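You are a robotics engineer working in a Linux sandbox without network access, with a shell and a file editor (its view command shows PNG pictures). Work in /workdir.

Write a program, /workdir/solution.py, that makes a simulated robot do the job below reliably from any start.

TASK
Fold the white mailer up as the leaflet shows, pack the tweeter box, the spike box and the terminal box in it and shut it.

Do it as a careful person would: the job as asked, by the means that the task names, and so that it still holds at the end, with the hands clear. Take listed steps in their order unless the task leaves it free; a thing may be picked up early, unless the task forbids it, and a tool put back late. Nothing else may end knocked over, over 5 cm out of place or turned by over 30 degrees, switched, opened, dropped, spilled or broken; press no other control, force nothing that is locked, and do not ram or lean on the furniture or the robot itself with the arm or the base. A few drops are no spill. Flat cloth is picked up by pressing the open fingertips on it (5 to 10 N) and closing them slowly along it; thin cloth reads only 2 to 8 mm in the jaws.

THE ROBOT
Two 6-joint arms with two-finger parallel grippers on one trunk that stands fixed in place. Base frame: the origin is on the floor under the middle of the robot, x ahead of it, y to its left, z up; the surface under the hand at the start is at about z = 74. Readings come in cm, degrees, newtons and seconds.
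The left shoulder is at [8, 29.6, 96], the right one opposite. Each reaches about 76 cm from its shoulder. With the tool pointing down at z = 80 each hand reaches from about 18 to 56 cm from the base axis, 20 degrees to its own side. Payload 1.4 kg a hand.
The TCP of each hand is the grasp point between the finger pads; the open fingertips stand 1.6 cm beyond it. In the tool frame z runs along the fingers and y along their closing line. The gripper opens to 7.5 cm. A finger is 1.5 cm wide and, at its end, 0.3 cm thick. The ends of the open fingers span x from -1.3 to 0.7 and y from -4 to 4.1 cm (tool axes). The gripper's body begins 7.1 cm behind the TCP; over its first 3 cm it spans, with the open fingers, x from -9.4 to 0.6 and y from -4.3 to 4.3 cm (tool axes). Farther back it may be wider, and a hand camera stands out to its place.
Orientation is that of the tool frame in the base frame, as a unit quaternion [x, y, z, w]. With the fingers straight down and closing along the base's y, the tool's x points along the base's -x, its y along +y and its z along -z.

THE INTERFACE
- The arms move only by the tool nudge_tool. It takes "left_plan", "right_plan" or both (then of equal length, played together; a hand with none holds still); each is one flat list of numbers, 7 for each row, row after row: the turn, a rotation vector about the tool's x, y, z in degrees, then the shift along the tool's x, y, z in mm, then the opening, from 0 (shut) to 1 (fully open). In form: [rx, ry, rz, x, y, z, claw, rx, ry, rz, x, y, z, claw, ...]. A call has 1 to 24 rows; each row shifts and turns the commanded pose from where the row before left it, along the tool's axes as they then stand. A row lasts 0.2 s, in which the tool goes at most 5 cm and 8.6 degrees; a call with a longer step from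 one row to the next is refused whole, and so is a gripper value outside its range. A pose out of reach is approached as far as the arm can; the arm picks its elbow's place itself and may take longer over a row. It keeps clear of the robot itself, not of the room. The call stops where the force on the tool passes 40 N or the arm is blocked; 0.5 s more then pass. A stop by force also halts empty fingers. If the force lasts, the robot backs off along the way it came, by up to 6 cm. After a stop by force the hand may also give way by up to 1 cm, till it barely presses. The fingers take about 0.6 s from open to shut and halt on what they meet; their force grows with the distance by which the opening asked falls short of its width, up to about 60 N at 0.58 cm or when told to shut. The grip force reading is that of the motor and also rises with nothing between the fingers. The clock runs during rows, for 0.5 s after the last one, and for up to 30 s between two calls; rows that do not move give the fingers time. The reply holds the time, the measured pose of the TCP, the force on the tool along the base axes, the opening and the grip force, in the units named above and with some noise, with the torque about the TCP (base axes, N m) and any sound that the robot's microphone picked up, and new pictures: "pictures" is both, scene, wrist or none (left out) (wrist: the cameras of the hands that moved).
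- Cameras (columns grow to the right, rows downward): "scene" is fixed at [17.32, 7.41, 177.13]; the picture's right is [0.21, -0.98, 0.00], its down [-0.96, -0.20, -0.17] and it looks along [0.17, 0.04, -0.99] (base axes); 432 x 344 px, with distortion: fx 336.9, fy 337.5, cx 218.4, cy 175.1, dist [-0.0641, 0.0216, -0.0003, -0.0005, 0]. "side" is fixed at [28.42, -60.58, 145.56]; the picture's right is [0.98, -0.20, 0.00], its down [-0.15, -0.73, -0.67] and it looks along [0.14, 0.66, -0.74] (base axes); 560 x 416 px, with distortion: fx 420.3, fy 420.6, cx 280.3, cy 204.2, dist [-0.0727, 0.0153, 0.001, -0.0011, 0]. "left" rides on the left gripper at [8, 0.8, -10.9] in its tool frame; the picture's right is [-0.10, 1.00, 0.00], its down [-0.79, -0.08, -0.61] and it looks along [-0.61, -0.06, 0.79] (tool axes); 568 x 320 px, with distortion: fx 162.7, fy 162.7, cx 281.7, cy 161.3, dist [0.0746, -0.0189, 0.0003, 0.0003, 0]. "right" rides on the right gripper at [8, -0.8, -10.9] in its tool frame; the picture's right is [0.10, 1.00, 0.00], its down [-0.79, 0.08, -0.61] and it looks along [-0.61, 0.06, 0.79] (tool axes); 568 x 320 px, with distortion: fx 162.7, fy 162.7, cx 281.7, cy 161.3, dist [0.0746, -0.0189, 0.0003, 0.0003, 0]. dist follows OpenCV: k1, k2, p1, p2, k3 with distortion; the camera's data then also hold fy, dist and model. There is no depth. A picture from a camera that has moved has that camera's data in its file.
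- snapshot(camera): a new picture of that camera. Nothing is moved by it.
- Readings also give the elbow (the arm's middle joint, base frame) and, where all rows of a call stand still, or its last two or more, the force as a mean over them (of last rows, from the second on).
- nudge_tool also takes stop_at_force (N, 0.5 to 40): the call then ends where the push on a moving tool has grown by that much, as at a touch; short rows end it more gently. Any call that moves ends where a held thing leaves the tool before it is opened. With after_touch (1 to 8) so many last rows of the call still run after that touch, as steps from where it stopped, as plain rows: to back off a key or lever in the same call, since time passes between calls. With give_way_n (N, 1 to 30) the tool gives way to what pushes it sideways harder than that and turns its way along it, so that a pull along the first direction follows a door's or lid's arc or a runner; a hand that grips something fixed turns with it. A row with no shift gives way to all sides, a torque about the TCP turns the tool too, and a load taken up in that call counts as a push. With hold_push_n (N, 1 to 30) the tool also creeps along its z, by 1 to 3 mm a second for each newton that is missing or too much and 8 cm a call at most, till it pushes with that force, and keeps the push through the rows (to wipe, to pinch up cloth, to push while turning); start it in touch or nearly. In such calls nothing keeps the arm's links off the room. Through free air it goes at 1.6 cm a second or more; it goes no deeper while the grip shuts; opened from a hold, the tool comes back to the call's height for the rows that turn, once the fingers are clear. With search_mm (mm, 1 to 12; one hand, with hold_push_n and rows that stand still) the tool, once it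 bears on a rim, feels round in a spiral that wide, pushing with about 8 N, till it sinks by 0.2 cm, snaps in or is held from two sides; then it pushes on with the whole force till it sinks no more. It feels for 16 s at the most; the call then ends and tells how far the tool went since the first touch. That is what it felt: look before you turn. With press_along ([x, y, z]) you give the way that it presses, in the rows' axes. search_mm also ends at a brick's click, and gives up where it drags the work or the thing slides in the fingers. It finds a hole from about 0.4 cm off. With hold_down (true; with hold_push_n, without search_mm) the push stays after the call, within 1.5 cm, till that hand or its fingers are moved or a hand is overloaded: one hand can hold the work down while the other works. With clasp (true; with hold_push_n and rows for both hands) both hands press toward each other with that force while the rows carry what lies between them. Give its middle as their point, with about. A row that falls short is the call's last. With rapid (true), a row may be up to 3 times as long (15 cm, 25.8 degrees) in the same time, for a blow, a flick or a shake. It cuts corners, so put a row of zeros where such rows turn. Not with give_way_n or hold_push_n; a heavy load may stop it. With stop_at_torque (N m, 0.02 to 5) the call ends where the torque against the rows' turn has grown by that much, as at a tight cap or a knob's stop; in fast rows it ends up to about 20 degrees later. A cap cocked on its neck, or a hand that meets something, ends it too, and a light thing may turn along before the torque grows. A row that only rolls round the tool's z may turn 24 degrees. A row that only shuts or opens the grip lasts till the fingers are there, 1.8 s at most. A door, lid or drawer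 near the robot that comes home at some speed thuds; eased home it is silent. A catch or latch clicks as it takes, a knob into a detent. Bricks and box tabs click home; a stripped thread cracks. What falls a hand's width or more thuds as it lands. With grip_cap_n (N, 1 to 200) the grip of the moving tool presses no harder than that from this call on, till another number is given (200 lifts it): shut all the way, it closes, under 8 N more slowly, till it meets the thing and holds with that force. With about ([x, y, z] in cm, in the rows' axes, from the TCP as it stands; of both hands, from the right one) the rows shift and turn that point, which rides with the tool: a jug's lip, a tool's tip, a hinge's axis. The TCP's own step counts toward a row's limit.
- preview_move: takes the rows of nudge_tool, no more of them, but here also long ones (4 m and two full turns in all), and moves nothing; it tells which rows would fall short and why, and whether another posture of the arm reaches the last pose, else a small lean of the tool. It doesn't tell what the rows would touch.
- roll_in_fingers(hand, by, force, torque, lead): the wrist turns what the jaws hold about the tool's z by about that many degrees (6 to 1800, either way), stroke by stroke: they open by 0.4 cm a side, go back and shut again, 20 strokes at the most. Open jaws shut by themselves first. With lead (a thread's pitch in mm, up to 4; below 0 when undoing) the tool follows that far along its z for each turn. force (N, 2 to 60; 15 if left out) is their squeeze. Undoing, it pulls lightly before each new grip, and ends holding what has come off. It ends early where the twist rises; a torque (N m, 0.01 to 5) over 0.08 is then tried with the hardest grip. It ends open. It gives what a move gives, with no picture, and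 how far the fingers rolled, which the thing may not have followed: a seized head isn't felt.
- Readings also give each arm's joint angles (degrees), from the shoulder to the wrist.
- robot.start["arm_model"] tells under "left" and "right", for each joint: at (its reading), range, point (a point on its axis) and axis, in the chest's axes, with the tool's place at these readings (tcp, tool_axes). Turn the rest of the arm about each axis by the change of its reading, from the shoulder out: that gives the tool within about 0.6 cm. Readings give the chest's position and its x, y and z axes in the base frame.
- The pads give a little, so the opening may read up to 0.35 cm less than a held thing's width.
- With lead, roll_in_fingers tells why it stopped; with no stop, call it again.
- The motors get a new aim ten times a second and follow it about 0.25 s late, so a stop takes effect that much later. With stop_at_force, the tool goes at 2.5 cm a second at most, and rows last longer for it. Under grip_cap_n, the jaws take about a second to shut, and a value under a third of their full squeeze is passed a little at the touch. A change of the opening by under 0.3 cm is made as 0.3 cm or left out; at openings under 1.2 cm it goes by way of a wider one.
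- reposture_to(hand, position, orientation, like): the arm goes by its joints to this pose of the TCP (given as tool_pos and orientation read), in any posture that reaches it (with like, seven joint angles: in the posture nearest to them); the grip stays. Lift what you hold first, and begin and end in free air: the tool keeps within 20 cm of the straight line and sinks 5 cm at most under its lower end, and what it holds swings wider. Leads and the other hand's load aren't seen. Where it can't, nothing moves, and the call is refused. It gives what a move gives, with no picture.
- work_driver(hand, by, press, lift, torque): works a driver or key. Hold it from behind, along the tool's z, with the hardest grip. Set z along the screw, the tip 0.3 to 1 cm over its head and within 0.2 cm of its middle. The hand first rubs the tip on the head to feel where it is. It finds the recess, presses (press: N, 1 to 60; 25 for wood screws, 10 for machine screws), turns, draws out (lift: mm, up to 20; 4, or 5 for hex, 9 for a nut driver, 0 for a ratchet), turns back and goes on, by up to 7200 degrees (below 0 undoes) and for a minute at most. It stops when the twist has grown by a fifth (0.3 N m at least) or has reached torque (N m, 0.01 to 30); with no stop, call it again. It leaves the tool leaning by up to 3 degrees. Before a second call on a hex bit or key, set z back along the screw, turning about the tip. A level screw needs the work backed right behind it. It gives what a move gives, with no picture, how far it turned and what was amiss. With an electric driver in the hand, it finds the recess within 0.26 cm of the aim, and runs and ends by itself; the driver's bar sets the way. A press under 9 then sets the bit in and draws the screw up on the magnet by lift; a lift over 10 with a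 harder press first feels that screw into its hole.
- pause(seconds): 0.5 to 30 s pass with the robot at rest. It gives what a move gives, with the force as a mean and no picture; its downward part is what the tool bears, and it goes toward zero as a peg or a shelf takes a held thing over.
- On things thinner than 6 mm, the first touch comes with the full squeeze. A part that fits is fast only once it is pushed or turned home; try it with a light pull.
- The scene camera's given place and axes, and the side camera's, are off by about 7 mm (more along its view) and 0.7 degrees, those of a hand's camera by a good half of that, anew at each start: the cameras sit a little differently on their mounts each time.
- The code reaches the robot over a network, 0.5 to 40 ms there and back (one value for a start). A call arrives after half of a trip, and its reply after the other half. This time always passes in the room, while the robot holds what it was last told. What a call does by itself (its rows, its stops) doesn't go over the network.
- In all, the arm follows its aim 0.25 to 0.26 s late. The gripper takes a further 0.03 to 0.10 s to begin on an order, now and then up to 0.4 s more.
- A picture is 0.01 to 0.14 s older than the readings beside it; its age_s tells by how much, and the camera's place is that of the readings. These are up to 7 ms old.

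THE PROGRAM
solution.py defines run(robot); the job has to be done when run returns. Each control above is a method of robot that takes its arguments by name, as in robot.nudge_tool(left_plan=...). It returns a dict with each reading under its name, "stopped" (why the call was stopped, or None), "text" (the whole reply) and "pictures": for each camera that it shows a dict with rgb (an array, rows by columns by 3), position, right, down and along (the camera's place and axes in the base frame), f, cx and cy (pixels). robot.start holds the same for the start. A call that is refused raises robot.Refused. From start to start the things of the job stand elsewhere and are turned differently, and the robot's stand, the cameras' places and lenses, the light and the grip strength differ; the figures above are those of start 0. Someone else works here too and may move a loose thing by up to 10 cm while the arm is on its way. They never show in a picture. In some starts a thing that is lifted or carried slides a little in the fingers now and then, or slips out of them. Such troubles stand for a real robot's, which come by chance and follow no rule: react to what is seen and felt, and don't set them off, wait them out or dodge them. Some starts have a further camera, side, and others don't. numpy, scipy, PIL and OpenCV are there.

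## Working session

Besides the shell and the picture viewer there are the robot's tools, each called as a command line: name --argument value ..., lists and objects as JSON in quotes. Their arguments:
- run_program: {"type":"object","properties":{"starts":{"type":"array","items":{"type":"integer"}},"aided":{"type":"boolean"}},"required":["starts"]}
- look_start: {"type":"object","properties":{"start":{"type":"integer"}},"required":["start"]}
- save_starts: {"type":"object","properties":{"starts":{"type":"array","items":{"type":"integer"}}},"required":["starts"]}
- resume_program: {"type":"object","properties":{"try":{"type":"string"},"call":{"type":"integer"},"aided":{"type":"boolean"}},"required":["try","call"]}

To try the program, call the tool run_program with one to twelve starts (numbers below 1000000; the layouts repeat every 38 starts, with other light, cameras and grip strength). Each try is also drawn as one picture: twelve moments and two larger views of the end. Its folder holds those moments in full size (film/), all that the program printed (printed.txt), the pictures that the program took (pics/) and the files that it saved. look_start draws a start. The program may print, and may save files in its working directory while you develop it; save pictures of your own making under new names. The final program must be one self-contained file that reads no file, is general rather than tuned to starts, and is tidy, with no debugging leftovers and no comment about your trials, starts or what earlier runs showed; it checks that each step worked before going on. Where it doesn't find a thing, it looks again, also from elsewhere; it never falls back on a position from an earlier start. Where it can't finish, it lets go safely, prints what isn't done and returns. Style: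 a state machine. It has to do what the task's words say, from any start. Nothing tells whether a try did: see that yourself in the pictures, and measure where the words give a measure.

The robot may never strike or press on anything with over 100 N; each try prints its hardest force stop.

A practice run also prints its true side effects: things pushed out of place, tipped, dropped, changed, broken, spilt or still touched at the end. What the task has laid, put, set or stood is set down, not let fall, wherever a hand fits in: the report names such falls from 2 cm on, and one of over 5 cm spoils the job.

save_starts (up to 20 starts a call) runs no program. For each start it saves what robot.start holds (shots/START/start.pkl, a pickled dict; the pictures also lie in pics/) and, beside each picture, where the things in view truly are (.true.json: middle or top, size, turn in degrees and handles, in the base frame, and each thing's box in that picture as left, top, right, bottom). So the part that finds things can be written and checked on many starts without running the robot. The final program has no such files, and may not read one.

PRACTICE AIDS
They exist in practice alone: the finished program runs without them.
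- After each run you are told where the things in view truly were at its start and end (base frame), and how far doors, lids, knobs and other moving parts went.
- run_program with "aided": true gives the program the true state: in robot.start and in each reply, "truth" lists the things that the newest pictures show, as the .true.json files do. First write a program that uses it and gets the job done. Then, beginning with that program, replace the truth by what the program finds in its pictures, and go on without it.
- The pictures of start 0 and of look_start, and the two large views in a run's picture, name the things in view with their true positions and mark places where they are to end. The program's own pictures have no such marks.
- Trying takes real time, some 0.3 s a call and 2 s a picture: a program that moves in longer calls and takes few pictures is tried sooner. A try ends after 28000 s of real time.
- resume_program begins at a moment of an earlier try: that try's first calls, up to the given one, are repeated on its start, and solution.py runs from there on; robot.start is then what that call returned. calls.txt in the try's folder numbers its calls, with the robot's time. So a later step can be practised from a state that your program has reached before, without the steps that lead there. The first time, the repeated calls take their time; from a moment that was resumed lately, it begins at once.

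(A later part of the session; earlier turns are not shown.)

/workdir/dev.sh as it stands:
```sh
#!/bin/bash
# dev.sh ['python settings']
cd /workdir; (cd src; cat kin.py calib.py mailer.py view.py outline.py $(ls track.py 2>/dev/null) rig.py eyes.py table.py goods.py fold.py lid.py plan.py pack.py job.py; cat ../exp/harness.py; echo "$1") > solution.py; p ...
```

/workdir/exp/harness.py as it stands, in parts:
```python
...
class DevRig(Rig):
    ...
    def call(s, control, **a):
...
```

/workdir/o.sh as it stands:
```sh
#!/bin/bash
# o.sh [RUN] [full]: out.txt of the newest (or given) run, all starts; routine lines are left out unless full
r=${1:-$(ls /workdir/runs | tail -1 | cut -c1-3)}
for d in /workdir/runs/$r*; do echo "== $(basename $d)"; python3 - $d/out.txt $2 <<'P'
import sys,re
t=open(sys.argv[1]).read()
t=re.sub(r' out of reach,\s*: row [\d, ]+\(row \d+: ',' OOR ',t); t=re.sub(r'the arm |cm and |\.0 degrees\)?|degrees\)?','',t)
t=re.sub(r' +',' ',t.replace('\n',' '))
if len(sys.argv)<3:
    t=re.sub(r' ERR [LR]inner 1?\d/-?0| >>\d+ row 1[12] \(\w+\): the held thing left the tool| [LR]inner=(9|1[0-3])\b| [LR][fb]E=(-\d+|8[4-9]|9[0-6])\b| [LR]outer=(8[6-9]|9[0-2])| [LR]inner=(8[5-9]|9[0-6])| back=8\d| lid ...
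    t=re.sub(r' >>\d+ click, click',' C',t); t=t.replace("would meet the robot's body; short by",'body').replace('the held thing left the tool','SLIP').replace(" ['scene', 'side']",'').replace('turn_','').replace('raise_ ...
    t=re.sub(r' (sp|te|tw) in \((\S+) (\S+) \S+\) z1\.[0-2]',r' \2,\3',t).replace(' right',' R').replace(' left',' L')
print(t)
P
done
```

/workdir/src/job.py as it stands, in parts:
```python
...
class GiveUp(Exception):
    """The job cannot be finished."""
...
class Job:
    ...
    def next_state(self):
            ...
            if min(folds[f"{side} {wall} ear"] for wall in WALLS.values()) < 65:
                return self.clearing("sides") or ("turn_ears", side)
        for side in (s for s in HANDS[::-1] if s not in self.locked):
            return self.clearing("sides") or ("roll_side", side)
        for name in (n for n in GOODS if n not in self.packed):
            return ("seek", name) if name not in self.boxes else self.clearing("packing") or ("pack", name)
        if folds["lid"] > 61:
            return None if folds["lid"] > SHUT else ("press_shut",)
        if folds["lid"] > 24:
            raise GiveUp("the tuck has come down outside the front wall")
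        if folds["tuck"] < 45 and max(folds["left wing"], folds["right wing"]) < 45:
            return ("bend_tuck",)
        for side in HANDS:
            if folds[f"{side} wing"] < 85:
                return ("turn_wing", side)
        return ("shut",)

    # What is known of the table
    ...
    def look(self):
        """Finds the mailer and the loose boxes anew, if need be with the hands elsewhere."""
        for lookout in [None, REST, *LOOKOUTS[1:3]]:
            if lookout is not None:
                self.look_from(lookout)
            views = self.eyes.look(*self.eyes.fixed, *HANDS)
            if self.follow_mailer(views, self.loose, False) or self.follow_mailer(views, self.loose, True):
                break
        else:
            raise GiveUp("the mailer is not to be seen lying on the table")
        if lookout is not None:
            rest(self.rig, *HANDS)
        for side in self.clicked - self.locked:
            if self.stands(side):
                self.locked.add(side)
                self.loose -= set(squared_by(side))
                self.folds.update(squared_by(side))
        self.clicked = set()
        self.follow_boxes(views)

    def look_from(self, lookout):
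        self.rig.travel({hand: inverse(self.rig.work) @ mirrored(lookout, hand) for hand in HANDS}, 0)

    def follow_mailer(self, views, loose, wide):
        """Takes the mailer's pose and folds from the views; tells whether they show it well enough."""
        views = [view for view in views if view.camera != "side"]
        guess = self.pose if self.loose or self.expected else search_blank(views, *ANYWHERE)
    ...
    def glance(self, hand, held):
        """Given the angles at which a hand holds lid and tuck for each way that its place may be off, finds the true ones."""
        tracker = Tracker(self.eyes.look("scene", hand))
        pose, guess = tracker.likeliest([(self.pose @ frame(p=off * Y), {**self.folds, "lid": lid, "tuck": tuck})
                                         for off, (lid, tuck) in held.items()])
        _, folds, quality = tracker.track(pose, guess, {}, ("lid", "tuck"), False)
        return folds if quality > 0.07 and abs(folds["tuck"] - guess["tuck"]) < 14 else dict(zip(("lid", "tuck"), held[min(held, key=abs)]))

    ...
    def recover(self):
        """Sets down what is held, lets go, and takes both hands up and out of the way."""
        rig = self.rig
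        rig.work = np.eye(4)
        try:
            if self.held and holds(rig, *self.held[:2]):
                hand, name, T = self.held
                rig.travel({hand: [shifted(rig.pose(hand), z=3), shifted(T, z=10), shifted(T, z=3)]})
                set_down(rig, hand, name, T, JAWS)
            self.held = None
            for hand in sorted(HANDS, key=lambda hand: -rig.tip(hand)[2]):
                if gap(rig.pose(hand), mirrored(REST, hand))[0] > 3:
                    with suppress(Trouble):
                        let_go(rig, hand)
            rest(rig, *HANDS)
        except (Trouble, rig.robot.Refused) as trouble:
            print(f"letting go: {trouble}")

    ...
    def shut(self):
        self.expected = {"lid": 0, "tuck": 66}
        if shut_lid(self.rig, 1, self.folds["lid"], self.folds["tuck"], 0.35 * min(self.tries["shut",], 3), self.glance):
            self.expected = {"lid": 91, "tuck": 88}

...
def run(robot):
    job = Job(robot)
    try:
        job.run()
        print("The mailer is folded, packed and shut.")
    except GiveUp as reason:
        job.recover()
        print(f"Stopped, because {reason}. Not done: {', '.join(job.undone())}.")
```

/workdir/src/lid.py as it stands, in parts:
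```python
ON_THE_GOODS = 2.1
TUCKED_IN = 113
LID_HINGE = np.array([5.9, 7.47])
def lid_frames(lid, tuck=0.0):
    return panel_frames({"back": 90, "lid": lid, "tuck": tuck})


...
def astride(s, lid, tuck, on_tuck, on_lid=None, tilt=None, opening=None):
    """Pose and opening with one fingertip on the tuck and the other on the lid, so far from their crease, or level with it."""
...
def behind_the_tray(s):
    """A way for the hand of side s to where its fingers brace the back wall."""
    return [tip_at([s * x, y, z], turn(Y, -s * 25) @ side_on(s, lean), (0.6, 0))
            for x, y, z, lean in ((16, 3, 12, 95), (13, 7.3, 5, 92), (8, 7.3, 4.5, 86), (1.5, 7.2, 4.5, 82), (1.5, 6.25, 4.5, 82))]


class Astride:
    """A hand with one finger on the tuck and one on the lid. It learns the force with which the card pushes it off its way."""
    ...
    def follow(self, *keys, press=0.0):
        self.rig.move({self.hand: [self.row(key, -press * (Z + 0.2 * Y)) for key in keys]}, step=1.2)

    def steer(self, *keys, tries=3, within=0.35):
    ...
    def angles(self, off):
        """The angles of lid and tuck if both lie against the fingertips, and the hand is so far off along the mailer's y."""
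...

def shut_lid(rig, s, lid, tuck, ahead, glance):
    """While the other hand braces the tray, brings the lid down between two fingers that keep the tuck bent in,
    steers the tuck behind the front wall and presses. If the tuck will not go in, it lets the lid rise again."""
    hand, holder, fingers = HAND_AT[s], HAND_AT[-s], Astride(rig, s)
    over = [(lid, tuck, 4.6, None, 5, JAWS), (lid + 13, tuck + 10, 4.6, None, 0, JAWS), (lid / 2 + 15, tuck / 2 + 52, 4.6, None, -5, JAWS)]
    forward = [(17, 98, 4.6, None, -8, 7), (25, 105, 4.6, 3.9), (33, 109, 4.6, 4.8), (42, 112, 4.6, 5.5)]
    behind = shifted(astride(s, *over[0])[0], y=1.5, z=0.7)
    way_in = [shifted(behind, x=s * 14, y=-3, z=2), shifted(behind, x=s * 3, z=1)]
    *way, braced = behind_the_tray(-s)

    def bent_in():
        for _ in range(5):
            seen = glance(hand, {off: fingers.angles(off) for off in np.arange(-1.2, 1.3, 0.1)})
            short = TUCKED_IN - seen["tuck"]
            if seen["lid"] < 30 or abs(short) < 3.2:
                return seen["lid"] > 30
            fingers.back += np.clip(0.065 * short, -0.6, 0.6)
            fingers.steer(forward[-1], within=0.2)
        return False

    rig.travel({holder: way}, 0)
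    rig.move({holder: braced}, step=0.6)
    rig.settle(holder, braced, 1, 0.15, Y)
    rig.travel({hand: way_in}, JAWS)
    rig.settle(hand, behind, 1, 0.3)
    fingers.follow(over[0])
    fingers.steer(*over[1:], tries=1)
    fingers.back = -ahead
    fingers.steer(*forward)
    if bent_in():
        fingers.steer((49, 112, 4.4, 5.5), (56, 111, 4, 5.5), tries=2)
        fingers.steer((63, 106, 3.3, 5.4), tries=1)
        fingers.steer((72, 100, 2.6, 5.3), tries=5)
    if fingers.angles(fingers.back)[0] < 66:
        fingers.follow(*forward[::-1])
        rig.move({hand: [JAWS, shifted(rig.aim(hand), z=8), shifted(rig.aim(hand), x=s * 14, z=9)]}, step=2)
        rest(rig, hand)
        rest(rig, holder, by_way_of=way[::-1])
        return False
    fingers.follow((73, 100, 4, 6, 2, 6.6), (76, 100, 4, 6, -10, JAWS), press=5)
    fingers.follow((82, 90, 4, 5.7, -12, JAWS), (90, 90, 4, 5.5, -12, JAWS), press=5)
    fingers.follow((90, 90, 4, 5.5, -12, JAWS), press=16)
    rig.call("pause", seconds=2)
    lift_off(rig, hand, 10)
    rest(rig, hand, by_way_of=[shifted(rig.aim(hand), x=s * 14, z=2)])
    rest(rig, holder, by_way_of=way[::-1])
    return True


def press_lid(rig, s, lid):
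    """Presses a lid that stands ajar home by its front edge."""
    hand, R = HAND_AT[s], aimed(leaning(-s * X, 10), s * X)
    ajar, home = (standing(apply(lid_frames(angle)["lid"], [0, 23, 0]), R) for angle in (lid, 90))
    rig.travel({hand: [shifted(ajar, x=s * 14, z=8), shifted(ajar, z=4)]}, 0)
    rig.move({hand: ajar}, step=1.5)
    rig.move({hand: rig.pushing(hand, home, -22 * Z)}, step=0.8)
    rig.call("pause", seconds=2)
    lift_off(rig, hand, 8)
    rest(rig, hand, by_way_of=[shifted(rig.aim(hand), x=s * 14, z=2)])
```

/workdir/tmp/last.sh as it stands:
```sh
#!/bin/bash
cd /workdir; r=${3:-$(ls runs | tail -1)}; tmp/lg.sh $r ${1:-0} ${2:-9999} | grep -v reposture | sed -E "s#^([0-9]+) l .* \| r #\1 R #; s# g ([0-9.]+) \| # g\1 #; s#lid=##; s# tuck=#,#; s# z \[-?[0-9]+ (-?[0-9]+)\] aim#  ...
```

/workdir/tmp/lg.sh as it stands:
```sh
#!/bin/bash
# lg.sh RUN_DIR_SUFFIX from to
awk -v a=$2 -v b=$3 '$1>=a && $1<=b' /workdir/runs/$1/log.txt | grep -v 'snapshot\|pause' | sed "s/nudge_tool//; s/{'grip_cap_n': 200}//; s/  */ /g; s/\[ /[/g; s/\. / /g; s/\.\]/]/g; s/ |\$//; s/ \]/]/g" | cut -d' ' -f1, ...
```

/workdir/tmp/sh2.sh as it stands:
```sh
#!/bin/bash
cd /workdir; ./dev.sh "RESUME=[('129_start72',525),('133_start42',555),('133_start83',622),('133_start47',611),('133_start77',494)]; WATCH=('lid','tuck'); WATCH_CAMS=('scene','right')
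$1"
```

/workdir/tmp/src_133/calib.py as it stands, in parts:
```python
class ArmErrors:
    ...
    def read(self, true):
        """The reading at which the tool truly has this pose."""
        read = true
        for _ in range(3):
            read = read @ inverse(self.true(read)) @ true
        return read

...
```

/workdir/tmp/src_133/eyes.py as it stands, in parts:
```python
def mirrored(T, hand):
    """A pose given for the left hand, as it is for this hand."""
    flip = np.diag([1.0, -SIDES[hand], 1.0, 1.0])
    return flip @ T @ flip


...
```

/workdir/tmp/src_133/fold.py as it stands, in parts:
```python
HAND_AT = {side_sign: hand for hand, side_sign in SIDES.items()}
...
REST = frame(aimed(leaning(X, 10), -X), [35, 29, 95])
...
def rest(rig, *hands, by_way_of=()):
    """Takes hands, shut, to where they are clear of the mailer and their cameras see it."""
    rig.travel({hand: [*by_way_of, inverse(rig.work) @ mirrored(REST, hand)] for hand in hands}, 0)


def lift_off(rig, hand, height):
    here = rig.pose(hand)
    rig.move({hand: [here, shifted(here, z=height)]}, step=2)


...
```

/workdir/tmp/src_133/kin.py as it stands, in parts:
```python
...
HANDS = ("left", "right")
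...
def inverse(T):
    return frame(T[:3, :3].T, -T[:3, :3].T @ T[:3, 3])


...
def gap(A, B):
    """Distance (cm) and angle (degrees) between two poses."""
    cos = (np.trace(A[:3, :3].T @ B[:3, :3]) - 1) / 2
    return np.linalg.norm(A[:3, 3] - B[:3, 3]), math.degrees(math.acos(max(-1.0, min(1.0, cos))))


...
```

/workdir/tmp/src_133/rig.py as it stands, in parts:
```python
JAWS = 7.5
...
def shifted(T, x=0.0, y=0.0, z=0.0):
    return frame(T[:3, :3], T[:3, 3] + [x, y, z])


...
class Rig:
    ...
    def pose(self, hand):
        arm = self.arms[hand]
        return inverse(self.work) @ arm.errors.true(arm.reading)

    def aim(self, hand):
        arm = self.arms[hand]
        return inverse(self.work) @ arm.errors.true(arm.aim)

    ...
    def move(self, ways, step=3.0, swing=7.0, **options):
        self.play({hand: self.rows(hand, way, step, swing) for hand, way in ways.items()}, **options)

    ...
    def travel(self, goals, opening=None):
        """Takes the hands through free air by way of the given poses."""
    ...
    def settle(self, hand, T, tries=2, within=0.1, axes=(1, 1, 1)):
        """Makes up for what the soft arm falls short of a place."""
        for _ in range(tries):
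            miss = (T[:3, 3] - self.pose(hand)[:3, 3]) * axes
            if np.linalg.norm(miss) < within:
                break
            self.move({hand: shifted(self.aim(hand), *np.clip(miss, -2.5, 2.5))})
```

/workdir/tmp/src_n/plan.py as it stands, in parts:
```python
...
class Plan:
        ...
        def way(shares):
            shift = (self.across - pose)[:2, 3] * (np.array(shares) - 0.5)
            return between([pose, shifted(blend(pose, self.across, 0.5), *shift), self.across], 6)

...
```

```bash
cd /workdir && ./o.sh; tmp/last.sh 540
```

```text
== 136_start72
#525 shut G 42,110(45,107)/43,108 M(-0.0 -0.1 0) G 46,110(43,111)/42,111 M(-0.0 -0.0 -0) lid=91 tuck=90 DONE t=940 real 122 
541 r [5.7 21.5] t1 [5.1 21.3] F [3 1] g7.5 0,60 a4.6 b4.3 d14.3
544 r [2.9 19.3] t-5 [2.7 18.9] F [1 3] g7.5 12,69 a4.6 b2.9 d13.7
547 r [1.1 16.8] t-8 [1.3 16] F [-1 3] g7.2 20,84 a4.6 b3.4 d12.8
550 r [1.1 16.2] t-8 [1.5 15.6] F [-1 3] g7.2 21,90 a4.5 b3.9 d12.4
553 r [-0.4 14.8] t-7 [0.3 14.3] F [-0 3] g5.5 28,100 a4.5 b3.8 d11.7
556 r [-1 13.8] t-4 [0.1 13.1] F [0 2] g5.8 33,101 a4.7 b4.2 d11.7
559 r [-0.9 13.5] t-4 [0.2 12.9] F [-2 3] g5.8 34,103 a4.7 b4.5 d11.5
562 r [-1.3 12.1] t1 [0 11.7] F [-0 3] g5.8 43,108 a4.6 b5.1 d11.1
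568 r [-1.2 11.8] t0 [0.3 11.6] F [-4 3] g5.8 44,111 a4.7 b5.5 d10.8
571 r [-1.1 12.1] t0 [0.4 11.7] F [-2 2] g5.8 42,111 a4.6 b5.4 d10.8
577 r [-1.3 11] t6 [-0 11.2] F [-0 2] g5.8 49,116 a4.8 b5.7 d10.5
580 r [-1.5 10.8] t9 [-0.4 10.9] F [-1 2] g5.8 51,116 a4.8 b5.6 d10.6
583 r [-1.6 10.7] t9 [-0.7 10.7] F [0 2] g5.8 51,115 a4.9 b5.6 d10.7
586 r [-1.7 10.5] t10 [-1.1 10.2] F [-1 3] g5.8 52,115 a4.9 b5.6 d10.7
589 r [-1.8 10] t13 [-1.8 9.2] F [-0 5] g5.7 56,117 a5.0 b5.6 d10.7
592 r [-2 9.8] t12 [-2.5 8.5] F [-0 6] g5.8 57,117 a5.0 b5.6 d10.8
595 r [-2.2 9.5] t12 [-3.2 8] F [-1 5] g5.8 60,115 a4.6 b5.6 d11.0
598 r [-2.3 9.3] t12 [-3.6 7.7] F [-0 5] g5.8 63,114 a4.3 b5.6 d11.0
601 r [-2.5 9.1] t11 [-4 7.6] F [-0 5] g5.8 65,113 a4.1 b5.6 d11.1
604 r [-3 9] t-10 [-4.2 8.1] F [2 4] g7.5 80,98 a1.4 b6.1 d12.8
607 r [-3.3 8] t-10 [-4.8 7] F [1 6] g7.5 91,88 a1.9 b5.9 d12.9
610 r [-3.5 7.8] t-10 [-7.1 4] F [2 17] g7.5 91,88 a1.9 b5.8 d13.0
614 r [-3.4 17.6] t-11 [-3.5 17.8] F [-3 -1] g7.5 91,88 a11.0 b11.2 d16.8
617 r [-6.2 19.3] t10 [-6.3 19.4] F [-0 -0] g0.0 91,88
620 l [-5.6 19.4] t10 [-5.5 19.4] F [2 1] g0.0 91,88
```

resume_program --try "133_start42" --call 555 --aided true

```text
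start 42: the program ran to its end; ended at 924 s after 115 calls; force stops 0; side effects: none; picture: runs/137_start42/film.png
truly, at the start (base frame, cm): white mailer middle [30.3, 17.3, 74.1], turned -65.0 degrees; tweeter box middle [23.2, 47.1, 74.9], turned 83.0 degrees; white mailer inside top [30.7, 17.5, 74.3], turned -65.0 degrees; spike box middle [35.1, -18.5, 74.8], turned -5.0 degrees; terminal box middle [23.1, -18.0, 74.8], turned 125.0 degrees; white mailer left back ear middle [33.6, 32.8, 74.1], turned to 0.0 degrees (shut 90.0, open 0.0); white mailer left lid wing middle [42.5, 36.1, 74.1], turned to 0.0 degrees (shut 90.0, open 0.0); white mailer right front ear middle [27.1, 1.9, 74.1], turned to -0.0 degrees (shut 90.0, open 0.0); white mailer left outer wall middle [24.5, 30.1, 74.1], turned to -0.0 degrees (shut 90.0, open 0.0); white mailer back wall middle [39.0, 21.3, 74.1], turned to -0.0 degrees (shut 90.0, open 0.0); white mailer left wall top middle [22.8, 33.7, 74.1], turned to 0.0 degrees (shut 90.0, open 0.0); white mailer lid middle [47.5, 25.3, 74.1], turned to -0.0 degrees (shut 90.0, open 0.0); white mailer left inner wall middle [21.1, 37.2, 74.1], turned to 0.0 degrees (shut 90.0, open 0.0); white mailer right wall top middle [37.8, 1.0, 74.1], turned to 0.0 degrees (shut 90.0, open 0.0); white mailer right inner wall middle [39.5, -2.6, 74.1], turned to 0.0 degrees (shut 90.0, open 0.0); white mailer right outer wall middle [36.2, 4.6, 74.1], turned to -0.0 degrees (shut 90.0, open 0.0)
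truly, at the end (base frame, cm): white mailer middle [40.4, 0.4, 74.1], turned -89.0 degrees; tweeter box middle [40.5, 0.7, 75.2], turned 0.0 degrees; white mailer inside top [40.8, 0.4, 74.3], turned -89.0 degrees; spike box middle [40.9, 6.4, 75.1], turned -1.0 degrees; terminal box middle [41.1, -5.3, 75.1], turned -179.0 degrees; white mailer left wall top middle [40.2, 10.4, 81.5], turned to 78.5 degrees (shut 90.0, open 0.0); white mailer right wall top middle [40.5, -9.7, 81.5], turned to 79.2 degrees (shut 90.0, open 0.0); white mailer left front ear middle [36.9, 10.3, 77.7], turned to 89.5 degrees (shut 90.0, open 0.0); white mailer left outer wall middle [40.2, 10.7, 77.8], turned to 89.7 degrees (shut 90.0, open 0.0); white mailer right front ear middle [37.2, -9.7, 77.7], turned to 89.5 degrees (shut 90.0, open 0.0); white mailer right outer wall middle [40.5, -10.0, 77.8], turned to 89.7 degrees (shut 90.0, open 0.0); white mailer left inner wall middle [40.2, 10.0, 78.0], turned to 100.9 degrees (shut 90.0, open 0.0); white mailer left lid wing middle [40.4, 9.5, 78.5], turned to 91.1 degrees (shut 90.0, open 0.0); red plug middle [38.9, -45.5, 74.7], turned -90.0 degrees; white mailer right inner wall middle [40.5, -9.3, 78.0], turned to 100.1 degrees (shut 90.0, open 0.0); white mailer right lid wing middle [40.7, -8.7, 78.5], turned to 93.0 degrees (shut 90.0, open 0.0)
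truly, parts that move: white mailer left back ear turns from 90 (shut) to 0 (open) degrees: 0 at the start, -73.9 to 152.5 on the way, 89.6 at the end; white mailer left lid wing turns from 90 (shut) to 0 (open) degrees: 0 at the start, 0 to 166.6 on the way, 91.1 at the end; white mailer right front ear turns from 90 (shut) to 0 (open) degrees: -0 at the start, -65 to 158.3 on the way, 89.5 at the end; white mailer left outer wall turns from 90 (shut) to 0 (open) degrees: -0 at the start, -0 to 90.4 on the way, 89.7 at the end; white mailer back wall turns from 90 (shut) to 0 (open) degrees: -0 at the start, -0 to 160.1 on the way, 91 at the end; white mailer left wall top turns from 90 (shut) to 0 (open) degrees: 0 at the start, -0.8 to 80.6 on the way, 78.5 at the end; white mailer lid turns from 90 (shut) to 0 (open) degrees: -0 at the start, -42.7 to 91.3 on the way, 91.3 at the end; white mailer left inner wall turns from 90 (shut) to 0 (open) degrees: 0 at the start, 0 to 131.1 on the way, 100.9 at the end
DONE
```

```bash
cd /workdir && ./o.sh; tmp/last.sh 565
```

```text
== 137_start42
#555 shut G 39,116(40,113)/37,117 M(0.1 -0.1 -0) G 39,117(43,111)/39,116 M(0.1 -0.1 -0) G 44,112(48,103)/43,113 M(0.3 -0.3 -1) >>640 row 2 (right): SLIP lid=91 tuck=85 DONE t=924 real 156 
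565 r [10.6 24.8] t4 [10.4 24.5] F [2 1] g7.5 -11,52 a5.7 b8.8 d16.8
568 r [10 23.3] t3 [10.2 23.3] F [-4 -2] g7.5 -11,52 a4.6 b7.4 d15.4
571 r [8.8 22.6] t4 [8.9 22.8] F [1 -0] g7.5 -9,54 a4.3 b6.2 d14.7
574 r [5.3 21.5] t1 [5.1 21.3] F [3 2] g7.5 3,60 a4.5 b4.4 d14.4
577 r [2.9 19.4] t-4 [3 18.8] F [-1 0] g7.5 12,69 a4.5 b3.1 d13.8
580 r [1 16.6] t-7 [1.6 15.9] F [0 3] g6.9 22,87 a4.3 b3.5 d12.5
583 r [1.2 16.3] t-7 [1.9 15.7] F [0 3] g6.9 22,90 a4.2 b3.8 d12.2
586 r [-0.2 15] t-6 [0.7 14.3] F [2 2] g5.4 27,101 a4.7 b3.6 d11.7
589 r [-0.6 14.1] t-3 [0.3 13] F [-0 4] g5.8 30,103 a5.0 b4.1 d11.5
592 r [-0.5 13.5] t-3 [0.1 12.5] F [-4 3] g5.7 30,110 a5.2 b4.7 d11.0
595 r [-0.6 12.4] t2 [-0.4 11.3] F [1 4] g5.8 36,116 a5.3 b5.3 d10.5
598 r [-0.8 12.3] t2 [-0.8 11] F [1 5] g5.8 37,117 a5.4 b5.4 d10.5
601 r [-0.8 12.2] t2 [-1.2 10.9] F [1 6] g5.8 37,117 a5.4 b5.4 d10.6
607 r [-1 12.2] t2 [-1.8 10.7] F [3 4] g5.8 38,116 a5.3 b5.3 d10.7
610 r [-1 12.1] t2 [-2.1 10.7] F [2 5] g5.8 39,116 a5.3 b5.3 d10.7
613 r [-1.1 12.1] t2 [-2.5 10.6] F [2 4] g5.8 39,116 a5.3 b5.3 d10.7
619 r [-1.4 11.9] t2 [-3 10.6] F [1 3] g5.8 42,114 a5.1 b5.3 d11.0
622 r [-1.5 11.9] t2 [-3.3 10.7] F [2 3] g5.8 42,114 a5.1 b5.2 d11.0
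625 r [-1.7 11.9] t1 [-3.5 10.8] F [2 1] g5.8 43,113 a4.9 b5.2 d11.1 M(0.2 -0.3 -1)
631 r [-2.1 11.2] t6 [-3.9 9.9] F [3 3] g5.8 48,112 a4.9 b5.2 d11.0 M(0.3 -0.3 -1)
634 r [-2.4 10.6] t9 [-4.3 9.1] F [3 4] g5.8 54,111 a4.6 b5.2 d11.1 M(0.3 -0.3 -1)
637 r [-2.8 10] t9 [-4.8 8.5] F [2 4] g5.8 60,107 a4.0 b5.2 d11.4 M(0.3 -0.3 -1)
640 r [-2.8 9.4] t12 [-5.3 7.6] F [-0 1] g5.6 68,105 a3.3 b5.1 d11.4
643 R [-3.3 9.1] t11 [-5.3 7.6] F [1 3] g5.6 70,104 a3.3 b4.9 d11.7 M(0.2 -0.2 -1)
646 r [-4 8.7] t-10 [-4.9 8.2] F [-1 4] g7.5 85,94 a2.1 b5.5 d13.5 M(0.2 -0.2 -1)
649 r [-4.2 8.2] t-11 [-5.5 7] F [3 7] g7.5 91,88 a2.5 b5.3 d13.6 M(0.2 -0.2 -1)
652 r [-4.4 7.9] t-10 [-7.7 4.1] F [2 16] g7.5 91,88 a2.6 b5.0 d13.8 M(0.2 -0.2 -1)
656 r [-4.5 17.4] t-11 [-4.4 17.9] F [2 -1] g7.5 91,88 a11.0 b10.6 d17.4 M(0.2 -0.2 -1)
659 r [-5.5 19.7] t10 [-5.5 19.4] F [2 -0] g0.0 91,88 M(0.2 -0.2 -1)
663 l [-3.9 19.9] t11 [-3.9 19.4] F [2 -0] g0.0 ? ? M(0.2 -0.2 -1)
```

```bash
cd /workdir && python3 - <<'P'
p='src/lid.py'; t=open(p).read()
old=t[t.index('def shut_lid('):t.index('def press_lid')]
new='''def shut_lid(rig, s, lid, tuck, ahead, glance):
    """While the other hand braces the tray, draws the lid down by its tuck, steers that behind the front wall and presses.

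    Tells whether the tuck went in; if it does not, the lid is let rise again."""
    hand, holder, fingers = HAND_AT[s], HAND_AT[-s], Astride(rig, s)
    keys = [(lid + (42 - lid) * u, tuck + (112 - tuck) * v, 4.6, *rear) for u, v, *rear in (
        (0, 0, None, 5, JAWS), (0.24, 0.17, None, 0, JAWS), (0.39, 0.43, None, -5, JAWS), (0.54, 0.76, None, -8, 7),
        (0.69, 0.88, 3.9), (0.83, 0.95, 4.8), (1, 1, 5.5))]
    behind = shifted(astride(s, *keys[0])[0], y=1.5, z=0.7)
    *way, braced = behind_the_tray(-s)

    def bent_in(key, least, most):
        for _ in range(5):
            fingers.steer(key, within=0.25)
            seen = glance(hand, {off: fingers.angles(off) for off in np.arange(-1.2, 1.3, 0.1)})
            if seen["lid"] < 30 or least < seen["tuck"] < most:
                return seen["lid"] > 30
            fingers.back += np.clip(0.065 * (TUCKED_IN - seen["tuck"]), -0.6, 0.6)
        return False

    rig.travel({holder: way}, 0)
    rig.move({holder: braced}, step=0.6)
    rig.settle(holder, braced, 1, 0.15, Y)
    rig.travel({hand: [shifted(behind, x=s * 14, y=-3, z=2), shifted(behind, x=s * 3, z=1)]}, JAWS)
    rig.settle(hand, behind, 1, 0.3)
    fingers.follow(keys[0])
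    fingers.steer(*keys[1:3], tries=1)
    fingers.back = -ahead
    fingers.steer(*keys[3:-1])
    if tucked := bent_in(keys[-1], 107, 118.5) and bent_in((49, 113, 4.4, 5.5), 111.5, 180):
        fingers.steer((56, 113, 4, 5.5), (63, 109, 3.3, 5.4), tries=2)
        fingers.steer((72, 100, 2.6, 5.3), tries=5)
        tucked = fingers.angles(fingers.back)[0] > 66
    if tucked:
        fingers.follow((73, 100, 4, 6, 2, 6.6), (76, 100, 4, 6, -10, JAWS), press=5)
        fingers.follow((82, 90, 4, 5.7, -12, JAWS), (90, 90, 4, 5.5, -12, JAWS), press=5)
        fingers.follow((90, 90, 4, 5.5, -12, JAWS), press=16)
        rig.call("pause", seconds=2)
    else:
        fingers.follow(*keys[:2:-1])
        rig.move({hand: [JAWS] * 2})
    lift_off(rig, hand, 10)
    rest(rig, hand, by_way_of=[shifted(rig.aim(hand), x=s * 14, z=1)])
    rest(rig, holder, by_way_of=way[::-1])
    return tucked


'''
t=t.replace(old,new).replace('TUCKED_IN = 113','TUCKED_IN = 114')
open(p,'w').write(t)
p='src/job.py'; t=open(p).read()
t=t.replace("""        if lookout is not None:
            rest(self.rig, *HANDS)
        for side in self.clicked""","""        if lookout is not None:
            self.look_from(REST)
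        for side in self.clicked""")
t=t.replace("""        self.rig.travel({hand: inverse(self.rig.work) @ mirrored(lookout, hand) for hand in HANDS}, 0)
""","""        try:
            self.rig.travel({hand: inverse(self.rig.work) @ mirrored(lookout, hand) for hand in HANDS}, 0)
        except Trouble:
            self.recover()
""")
t=t.replace("""        rig = self.rig
        rig.work = np.eye(4)
        try:
            if self.held""","""        rig = self.rig
        rig.work = np.eye(4)
        try:
            if self.held""")
t=t.replace("if gap(rig.pose(hand), mirrored(REST, hand))[0] > 3:","if gap(rig.pose(hand), mirrored(REST, hand))[0] > 3 or rig.arms[hand].opening > 0.5:")
t=t.replace("""    except GiveUp as reason:""","""    except (GiveUp, robot.Refused) as reason:""")
open(p,'w').write(t)
P
cat src/eyes.py; tmp/sh2.sh "STOP_AT=('slide',)"
```

```text
def mirrored(T, hand):
    """A pose given for the left hand, as it is for this hand."""
    flip = np.diag([1.0, -SIDES[hand], 1.0, 1.0])
    return flip @ T @ flip


def gazing(x, y, z, heading, lean, roll):
    return frame(turn(turn(Z, heading) @ -Y, lean) @ turn(Z, roll) @ aimed(-Z, -X), [x, y, z])


ASIDE = frame(turn(Z, 35) @ aimed(leaning(X, 15), -X), [27, 45, 101])
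CALIBRATION_POSES = [gazing(*numbers) for numbers in (
    (42, 22, 84, 150, 15, -30), (51, 18, 87, 45, 25, -30), (36, 27, 84, 30, 50, -135), (32, 23, 87, -90, 0, -135),
    (45, 6, 90, -60, 80, -135), (34, 11, 90, -15, 75, -75), (44, 33, 86, -30, 65, -60), (48, 25, 87, -75, 55, -75),
    (37, 12, 82, -105, 55, -75), (35, 23, 84, -60, 75, 30), (38, 5, 97, -45, 45, 60), (38, 12, 82, -135, 35, 45))]


class Eyes:
    """Takes pictures and knows where the cameras truly are."""

    def __init__(self, rig):
        self.rig = rig
        self.fixed = {camera: View(picture).given for camera, picture in rig.robot.start["pictures"].items() if camera not in HANDS}

    def look(self, *cameras):
        self.rig.call("pause", seconds=0.5)
        views = []
        for camera in cameras:
            view = View(self.rig.call("snapshot", camera=camera)["pictures"][camera])
            view.camera, view.arms = camera, {hand: (arm.reading, arm.opening) for hand, arm in self.rig.arms.items()}
            views.append(self.place(view))
        return views

    def place(self, view):
        """Gives a view the best known pose of its camera and of the arms."""
        view.blocks, view.spheres = view.blocks[:1], []
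        view.pose = self.fixed.get(view.camera)
        for hand, (reading, opening) in view.arms.items():
            arm = self.rig.arms[hand]
            tool = arm.errors.true(reading)
            centres, radii = arm.kin.spheres(tool)
            if hand == view.camera:
                view.pose = arm.errors.camera(reading, view.given)
                view.blocks += [(tool, block) for block in gripper_blocks(opening)]
                centres, radii = centres[arm.kin.HAND:], radii[arm.kin.HAND:]
            view.spheres.append((centres, radii + 1.0))
        view.balance()
        return view

    def calibrate(self, hand_views, fixed_views, blank):
        """Learns the arms' errors and the cameras' places from views of the flat blank; gives the blank's pose."""
        arms = [arm.errors for arm in self.rig.arms.values()]
        for reaches in ((22, 14, 8, 4, 3), (6, 3, 3)):
            for errors in arms:
                errors.views = []
            for view in hand_views:
                information, share = fit_camera(self.place(view), blank, reaches)
                if share > 0.45:
                    self.rig.arms[view.camera].errors.add_view(view.arms[view.camera][0], view.given, inverse(blank) @ view.pose, information)
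            blank, misfit = fit_arms(arms, blank)
        if misfit > 2.0 or min(len(errors.views) for errors in arms) < 6:
            raise Trouble("the hands' views of the blank do not agree")
        for view in fixed_views:
            view.pose = view.given
            fit_camera(view, blank, (16, 8, 4, 3), (0.005, 0.3))
            self.fixed[view.camera] = view.pose
        for view in hand_views + fixed_views:
            self.place(view)
        return blank
```

resume_program --try "133_start42" --call 555 --aided true

```text
start 42: the program ran to its end; ended at 919 s after 110 calls; force stops 0; side effects: none; picture: runs/138_start42/film.png
truly, at the start (base frame, cm): white mailer middle [30.3, 17.3, 74.1], turned -65.0 degrees; tweeter box middle [23.2, 47.1, 74.9], turned 83.0 degrees; white mailer inside top [30.7, 17.5, 74.3], turned -65.0 degrees; spike box middle [35.1, -18.5, 74.8], turned -5.0 degrees; terminal box middle [23.1, -18.0, 74.8], turned 125.0 degrees; white mailer left back ear middle [33.6, 32.8, 74.1], turned to 0.0 degrees (shut 90.0, open 0.0); white mailer left lid wing middle [42.5, 36.1, 74.1], turned to 0.0 degrees (shut 90.0, open 0.0); white mailer right front ear middle [27.1, 1.9, 74.1], turned to -0.0 degrees (shut 90.0, open 0.0); white mailer left outer wall middle [24.5, 30.1, 74.1], turned to -0.0 degrees (shut 90.0, open 0.0); white mailer back wall middle [39.0, 21.3, 74.1], turned to -0.0 degrees (shut 90.0, open 0.0); white mailer left wall top middle [22.8, 33.7, 74.1], turned to 0.0 degrees (shut 90.0, open 0.0); white mailer lid middle [47.5, 25.3, 74.1], turned to -0.0 degrees (shut 90.0, open 0.0); white mailer left inner wall middle [21.1, 37.2, 74.1], turned to 0.0 degrees (shut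 90.0, open 0.0); white mailer right wall top middle [37.8, 1.0, 74.1], turned to 0.0 degrees (shut 90.0, open 0.0); white mailer right inner wall middle [39.5, -2.6, 74.1], turned to 0.0 degrees (shut 90.0, open 0.0); white mailer right outer wall middle [36.2, 4.6, 74.1], turned to -0.0 degrees (shut 90.0, open 0.0)
truly, at the end (base frame, cm): white mailer middle [40.5, 0.5, 74.1], turned -88.0 degrees; tweeter box middle [40.6, 0.8, 75.2], turned 1.0 degrees; spike box middle [40.9, 6.5, 75.1], turned 0.0 degrees; terminal box middle [41.4, -5.0, 75.1], turned -178.0 degrees; white mailer left wall top middle [40.2, 10.5, 81.5], turned to 78.4 degrees (shut 90.0, open 0.0); white mailer right wall top middle [40.8, -9.5, 81.5], turned to 79.2 degrees (shut 90.0, open 0.0); white mailer left outer wall middle [40.2, 10.8, 77.8], turned to 89.7 degrees (shut 90.0, open 0.0); white mailer left inner wall middle [40.3, 10.1, 78.0], turned to 100.9 degrees (shut 90.0, open 0.0); white mailer right outer wall middle [40.9, -9.9, 77.8], turned to 89.7 degrees (shut 90.0, open 0.0); red plug middle [38.9, -45.5, 74.7], turned -90.0 degrees; white mailer left lid wing middle [40.4, 9.6, 78.5], turned to 91.2 degrees (shut 90.0, open 0.0); white mailer right inner wall middle [40.8, -9.1, 78.0], turned to 100.1 degrees (shut 90.0, open 0.0); white mailer right lid wing middle [41.0, -8.6, 78.5], turned to 93.1 degrees (shut 90.0, open 0.0); red plug middle [38.9, -50.3, 74.7], turned -90.0 degrees; red lead middle [26.4, -48.0, 74.3]; white mailer lid middle [40.6, 0.5, 81.2], turned to 91.3 degrees (shut 90.0, open 0.0)
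truly, parts that move: white mailer left back ear turns from 90 (shut) to 0 (open) degrees: 0 at the start, 0 to 0 on the way, 0 at the end; white mailer left lid wing turns from 90 (shut) to 0 (open) degrees: 0 at the start, 0 to 91.3 on the way, 91.2 at the end; white mailer right front ear turns from 90 (shut) to 0 (open) degrees: -0 at the start, -0 to -0 on the way, -0 at the end; white mailer left outer wall turns from 90 (shut) to 0 (open) degrees: -0 at the start, -0 to 89.7 on the way, 89.7 at the end; white mailer back wall turns from 90 (shut) to 0 (open) degrees: -0 at the start, -0 to 91.1 on the way, 91 at the end; white mailer left wall top turns from 90 (shut) to 0 (open) degrees: 0 at the start, 0 to 78.7 on the way, 78.4 at the end; white mailer lid turns from 90 (shut) to 0 (open) degrees: -0 at the start, -11.2 to 91.3 on the way, 91.3 at the end; white mailer left inner wall turns from 90 (shut) to 0 (open) degrees: 0 at the start, 0 to 100.9 on the way, 100.9 at the end
DONE
```

```bash
cd /workdir && ./o.sh; tmp/last.sh 580
```

```text
== 138_start42
#555 shut G 42,114(43,112)/41,114 M(0.1 -0.0 0) G 49,113(49,111)/47,114 M(0.1 -0.0 0) lid=90 tuck=86 DONE t=919 real 164 
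580 r [0.8 16.5] t-8 [1.4 15.8] F [-2 3] g6.9 23,85 a4.4 b3.4 d12.7
583 r [1 16.2] t-8 [1.8 15.6] F [-0 3] g6.9 23,89 a4.2 b3.8 d12.4
586 r [-0.3 14.8] t-5 [0.6 14.3] F [1 2] g5.4 27,102 a4.7 b3.7 d11.6
589 r [-0.6 14] t-3 [0.2 13.1] F [-1 3] g5.7 31,103 a4.9 b4.2 d11.5
592 r [-0.7 13.8] t-3 [0.1 12.7] F [-1 5] g5.7 32,104 a4.9 b4.4 d11.4
595 r [-0.7 13.6] t-3 [-0 12.4] F [-2 3] g5.8 32,105 a5.0 b4.5 d11.3
598 r [-0.9 12.1] t2 [-0.3 11.2] F [-1 4] g5.8 41,114 a4.9 b5.4 d10.6
601 r [-1 12] t2 [-0.5 11.1] F [-1 2] g5.8 41,114 a5.0 b5.4 d10.7
604 r [-1 12] t2 [-0.8 11.1] F [1 3] g5.8 41,114 a5.0 b5.4 d10.7
610 r [-1.4 11.4] t7 [-1.3 10.5] F [0 4] g5.8 47,114 a4.9 b5.3 d10.7
613 r [-1.5 11.3] t7 [-1.5 10.4] F [-1 1] g5.8 47,114 a5.0 b5.3 d10.9
619 r [-1.5 10.9] t11 [-1.8 9.7] F [0 4] g5.5 50,117 a4.8 b5.4 d10.4
622 r [-1.6 10.9] t10 [-2.2 9.5] F [0 4] g5.5 50,117 a4.8 b5.4 d10.5
625 r [-1.9 10.4] t11 [-2.6 8.9] F [-1 6] g5.5 55,115 a4.5 b5.4 d10.7
628 r [-2 10.4] t11 [-3.1 8.6] F [1 5] g5.5 56,115 a4.5 b5.3 d10.8
631 r [-2.5 9.3] t12 [-3.4 7.7] F [1 5] g5.5 68,110 a3.4 b5.4 d11.1
634 r [-2.6 9.2] t12 [-3.8 7.5] F [0 4] g5.6 68,109 a3.4 b5.3 d11.2
637 r [-2.6 9.1] t12 [-4.2 7.5] F [1 3] g5.6 69,109 a3.3 b5.3 d11.2
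640 r [-2.7 9] t12 [-4.4 7.5] F [1 2] g5.6 70,108 a3.3 b5.2 d11.3
643 r [-3.4 8.9] t-9 [-4.4 8.2] F [-1 2] g7.5 84,96 a1.7 b5.8 d13.1
646 r [-3.6 8.2] t-10 [-5 7] F [2 8] g7.5 91,88 a2.2 b5.7 d13.1
649 r [-3.8 7.9] t-10 [-7.3 4.1] F [2 18] g7.5 91,88 a2.2 b5.5 d13.4
653 r [-3.9 17.2] t-10 [-3.9 17.9] F [0 -1] g7.5 91,88 a10.6 b10.6 d17.0
656 r [-5.6 19.4] t10 [-5.5 19.4] F [2 0] g0.0 91,88
659 l [-4.1 19.6] t10 [-3.9 19.4] F [2 0] g0.0 ? ?
```

```bash
cd /workdir && tmp/sh2.sh "STOP_AT=('slide',)
def MAIN(job):
    g = job.glance; n = [0]
    def fake(hand, held):
        n[0] += 1; got = g(hand, held)
        return {'lid': 0, 'tuck': 100} if n[0] in (2, 4) else got
    DevJob.glance2 = DevJob.glance; g = job.glance2; DevJob.glance = lambda s, h, x: fake(h, x)
    job.run()"
```

```text
(no output)
```

resume_program --try "133_start42" --call 555 --aided true

```text
start 42: the program ran to its end; ended at 907 s after 82 calls; force stops 0; side effects: none; picture: runs/139_start42/film.png
truly, at the start (base frame, cm): white mailer middle [30.3, 17.3, 74.1], turned -65.0 degrees; tweeter box middle [23.2, 47.1, 74.9], turned 83.0 degrees; white mailer inside top [30.7, 17.5, 74.3], turned -65.0 degrees; spike box middle [35.1, -18.5, 74.8], turned -5.0 degrees; terminal box middle [23.1, -18.0, 74.8], turned 125.0 degrees; white mailer left back ear middle [33.6, 32.8, 74.1], turned to 0.0 degrees (shut 90.0, open 0.0); white mailer left lid wing middle [42.5, 36.1, 74.1], turned to 0.0 degrees (shut 90.0, open 0.0); white mailer right front ear middle [27.1, 1.9, 74.1], turned to -0.0 degrees (shut 90.0, open 0.0); white mailer left outer wall middle [24.5, 30.1, 74.1], turned to -0.0 degrees (shut 90.0, open 0.0); white mailer back wall middle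 [39.0, 21.3, 74.1], turned to -0.0 degrees (shut 90.0, open 0.0); white mailer left wall top middle [22.8, 33.7, 74.1], turned to 0.0 degrees (shut 90.0, open 0.0); white mailer lid middle [47.5, 25.3, 74.1], turned to -0.0 degrees (shut 90.0, open 0.0); white mailer left inner wall middle [21.1, 37.2, 74.1], turned to 0.0 degrees (shut 90.0, open 0.0); white mailer right wall top middle [37.8, 1.0, 74.1], turned to 0.0 degrees (shut 90.0, open 0.0); white mailer right inner wall middle [39.5, -2.6, 74.1], turned to 0.0 degrees (shut 90.0, open 0.0); white mailer right outer wall middle [36.2, 4.6, 74.1], turned to -0.0 degrees (shut 90.0, open 0.0)
truly, at the end (base frame, cm): white mailer middle [40.5, 0.5, 74.1], turned -88.0 degrees; tweeter box middle [40.6, 0.8, 75.2], turned 2.0 degrees; white mailer inside top [40.9, 0.5, 74.3], turned -88.0 degrees; spike box middle [40.8, 6.5, 75.1], turned 0.0 degrees; terminal box middle [41.3, -5.1, 75.1], turned -177.0 degrees; white mailer left lid wing middle [41.1, 9.7, 85.5], turned to 91.2 degrees (shut 90.0, open 0.0); white mailer right lid wing middle [41.8, -8.5, 85.5], turned to 93.1 degrees (shut 90.0, open 0.0); white mailer left wall top middle [40.1, 10.5, 81.5], turned to 78.4 degrees (shut 90.0, open 0.0); white mailer right wall top middle [40.9, -9.5, 81.5], turned to 79.3 degrees (shut 90.0, open 0.0); white mailer left outer wall middle [40.1, 10.8, 77.8], turned to 89.7 degrees (shut 90.0, open 0.0); white mailer left inner wall middle [40.1, 10.1, 78.0], turned to 100.9 degrees (shut 90.0, open 0.0); white mailer right outer wall middle [40.9, -9.9, 77.8], turned to 89.7 degrees (shut 90.0, open 0.0); red plug middle [38.9, -45.5, 74.7], turned -90.0 degrees; white mailer right inner wall middle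 [40.9, -9.1, 78.0], turned to 100.1 degrees (shut 90.0, open 0.0); white mailer tuck flap middle [38.2, 0.4, 91.6], turned to 69.4 degrees (shut 90.0, open 0.0); red lead middle [26.4, -48.0, 74.3]
truly, parts that move: white mailer left back ear turns from 90 (shut) to 0 (open) degrees: 0 at the start, 0 to 0 on the way, 0 at the end; white mailer left lid wing turns from 90 (shut) to 0 (open) degrees: 0 at the start, 0 to 91.3 on the way, 91.2 at the end; white mailer right front ear turns from 90 (shut) to 0 (open) degrees: -0 at the start, -0 to -0 on the way, -0 at the end; white mailer left outer wall turns from 90 (shut) to 0 (open) degrees: -0 at the start, -0 to 89.7 on the way, 89.7 at the end; white mailer back wall turns from 90 (shut) to 0 (open) degrees: -0 at the start, -0 to 91.1 on the way, 90.6 at the end; white mailer left wall top turns from 90 (shut) to 0 (open) degrees: 0 at the start, 0 to 78.7 on the way, 78.4 at the end; white mailer lid turns from 90 (shut) to 0 (open) degrees: -0 at the start, -11.2 to 44.9 on the way, 24.1 at the end; white mailer left inner wall turns from 90 (shut) to 0 (open) degrees: 0 at the start, 0 to 100.9 on the way, 100.9 at the end
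GIVE UP the tuck has come down outside the front wall
```

```bash
cd /workdir && ./o.sh $(ls runs | tail -1 | cut -c1-3) full; tmp/last.sh 610 | awk 'NR<26 || NR%3==0'
```

```text
== 139_start42
#555 shut G 40,115(42,112)/38,115 M(0.1 -0.1 0) G 46,117(48,113)/45,116 M(0.1 -0.1 0) lid=26 tuck=67 GIVE UP the tuck has come down outside the front wall t=906 real 124 
610 r [-1.3 11.3] t7 [-2 10] F [1 2] g5.8 45,117 a5.2 b5.5 d10.6
613 r [-1.4 11.3] t7 [-2.3 10] F [1 2] g5.8 45,116 a5.2 b5.4 d10.6
619 r [0.7 16.3] t-8 [1.3 16.2] F [-2 0] g7.0 23,87 a4.4 b3.7 d12.6
622 r [0.8 16.4] t-8 [1.3 16.2] F [-2 1] g7.5 24,85 a4.5 b3.9 d12.8
625 r [0.8 26.1] t-3 [0.8 26.2] F [-2 -2] g7.5 24,69 a9.3 b8.3 d20.7
628 r [-5.8 19.3] t10 [-5.5 19.4] F [1 0] g0.0 24 ?
631 l [-3.8 19.4] t10 [-3.9 19.4] F [2 1] g0.0 ?,69
```

```bash
cd /workdir && python3 - <<'P'
p='src/lid.py'; t=open(p).read()
old=t[t.index('    keys = [(lid + (42 - lid)'):t.index('    *way, braced = behind_the_tray')]
new='''    keys = [(lid + max((42 - lid) * u, least), tuck + (112 - tuck) * v, 4.6, *rear) for u, least, v, *rear in (
        (0, 0, 0, None, 5, JAWS), (0.24, 4, 0.17, None, 0, JAWS), (0.39, 6, 0.43, None, -5, JAWS), (0.54, 4, 0.76, None, -8, 7),
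        (0.69, 1, 0.88, 3.9), (0.83, -3, 0.95, 4.8), (1, -7, 1, 5.5))]
    behind = shifted(astride(s, *keys[0])[0], *-1.7 * lid_frames(lid, tuck)["tuck"][:3, 2])
'''
t=t.replace(old,new)
open(p,'w').write(t)
p='src/job.py'; t=open(p).read()
t=t.replace("""        if folds["lid"] > 24:
            raise GiveUp("the tuck has come down outside the front wall")
        if folds["tuck"] < 45 and max(folds["left wing"], folds["right wing"]) < 45:
            return ("bend_tuck",)
        for side in HANDS:
            if folds[f"{side} wing"] < 85:
                return ("turn_wing", side)
        return ("shut",)
""","""        if folds["tuck"] < 45 and max(folds["left wing"], folds["right wing"]) < 45:
            return ("bend_tuck",)
        for side in (s for s in HANDS if folds[f"{s} wing"] < 85 and folds["lid"] < 10):
            return ("turn_wing", side)
        return ("shut",)
""").replace('self.expected = {"lid": 0, "tuck": 66}','self.expected = {"lid": 25, "tuck": 68}')
open(p,'w').write(t)
P
tmp/sh2.sh "STOP_AT=('slide',); DevJob.TRIES=4
def MAIN(job):
    g = job.glance; n = [0]
    def fake(hand, held):
        n[0] += 1; got = g(hand, held)
        return {'lid': 0, 'tuck': 100} if n[0] in (2, 4) else got
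    DevJob.glance2 = DevJob.glance; g = job.glance2; DevJob.glance = lambda s, h, x: fake(h, x)
    job.run()"
```

```text
(no output)
```

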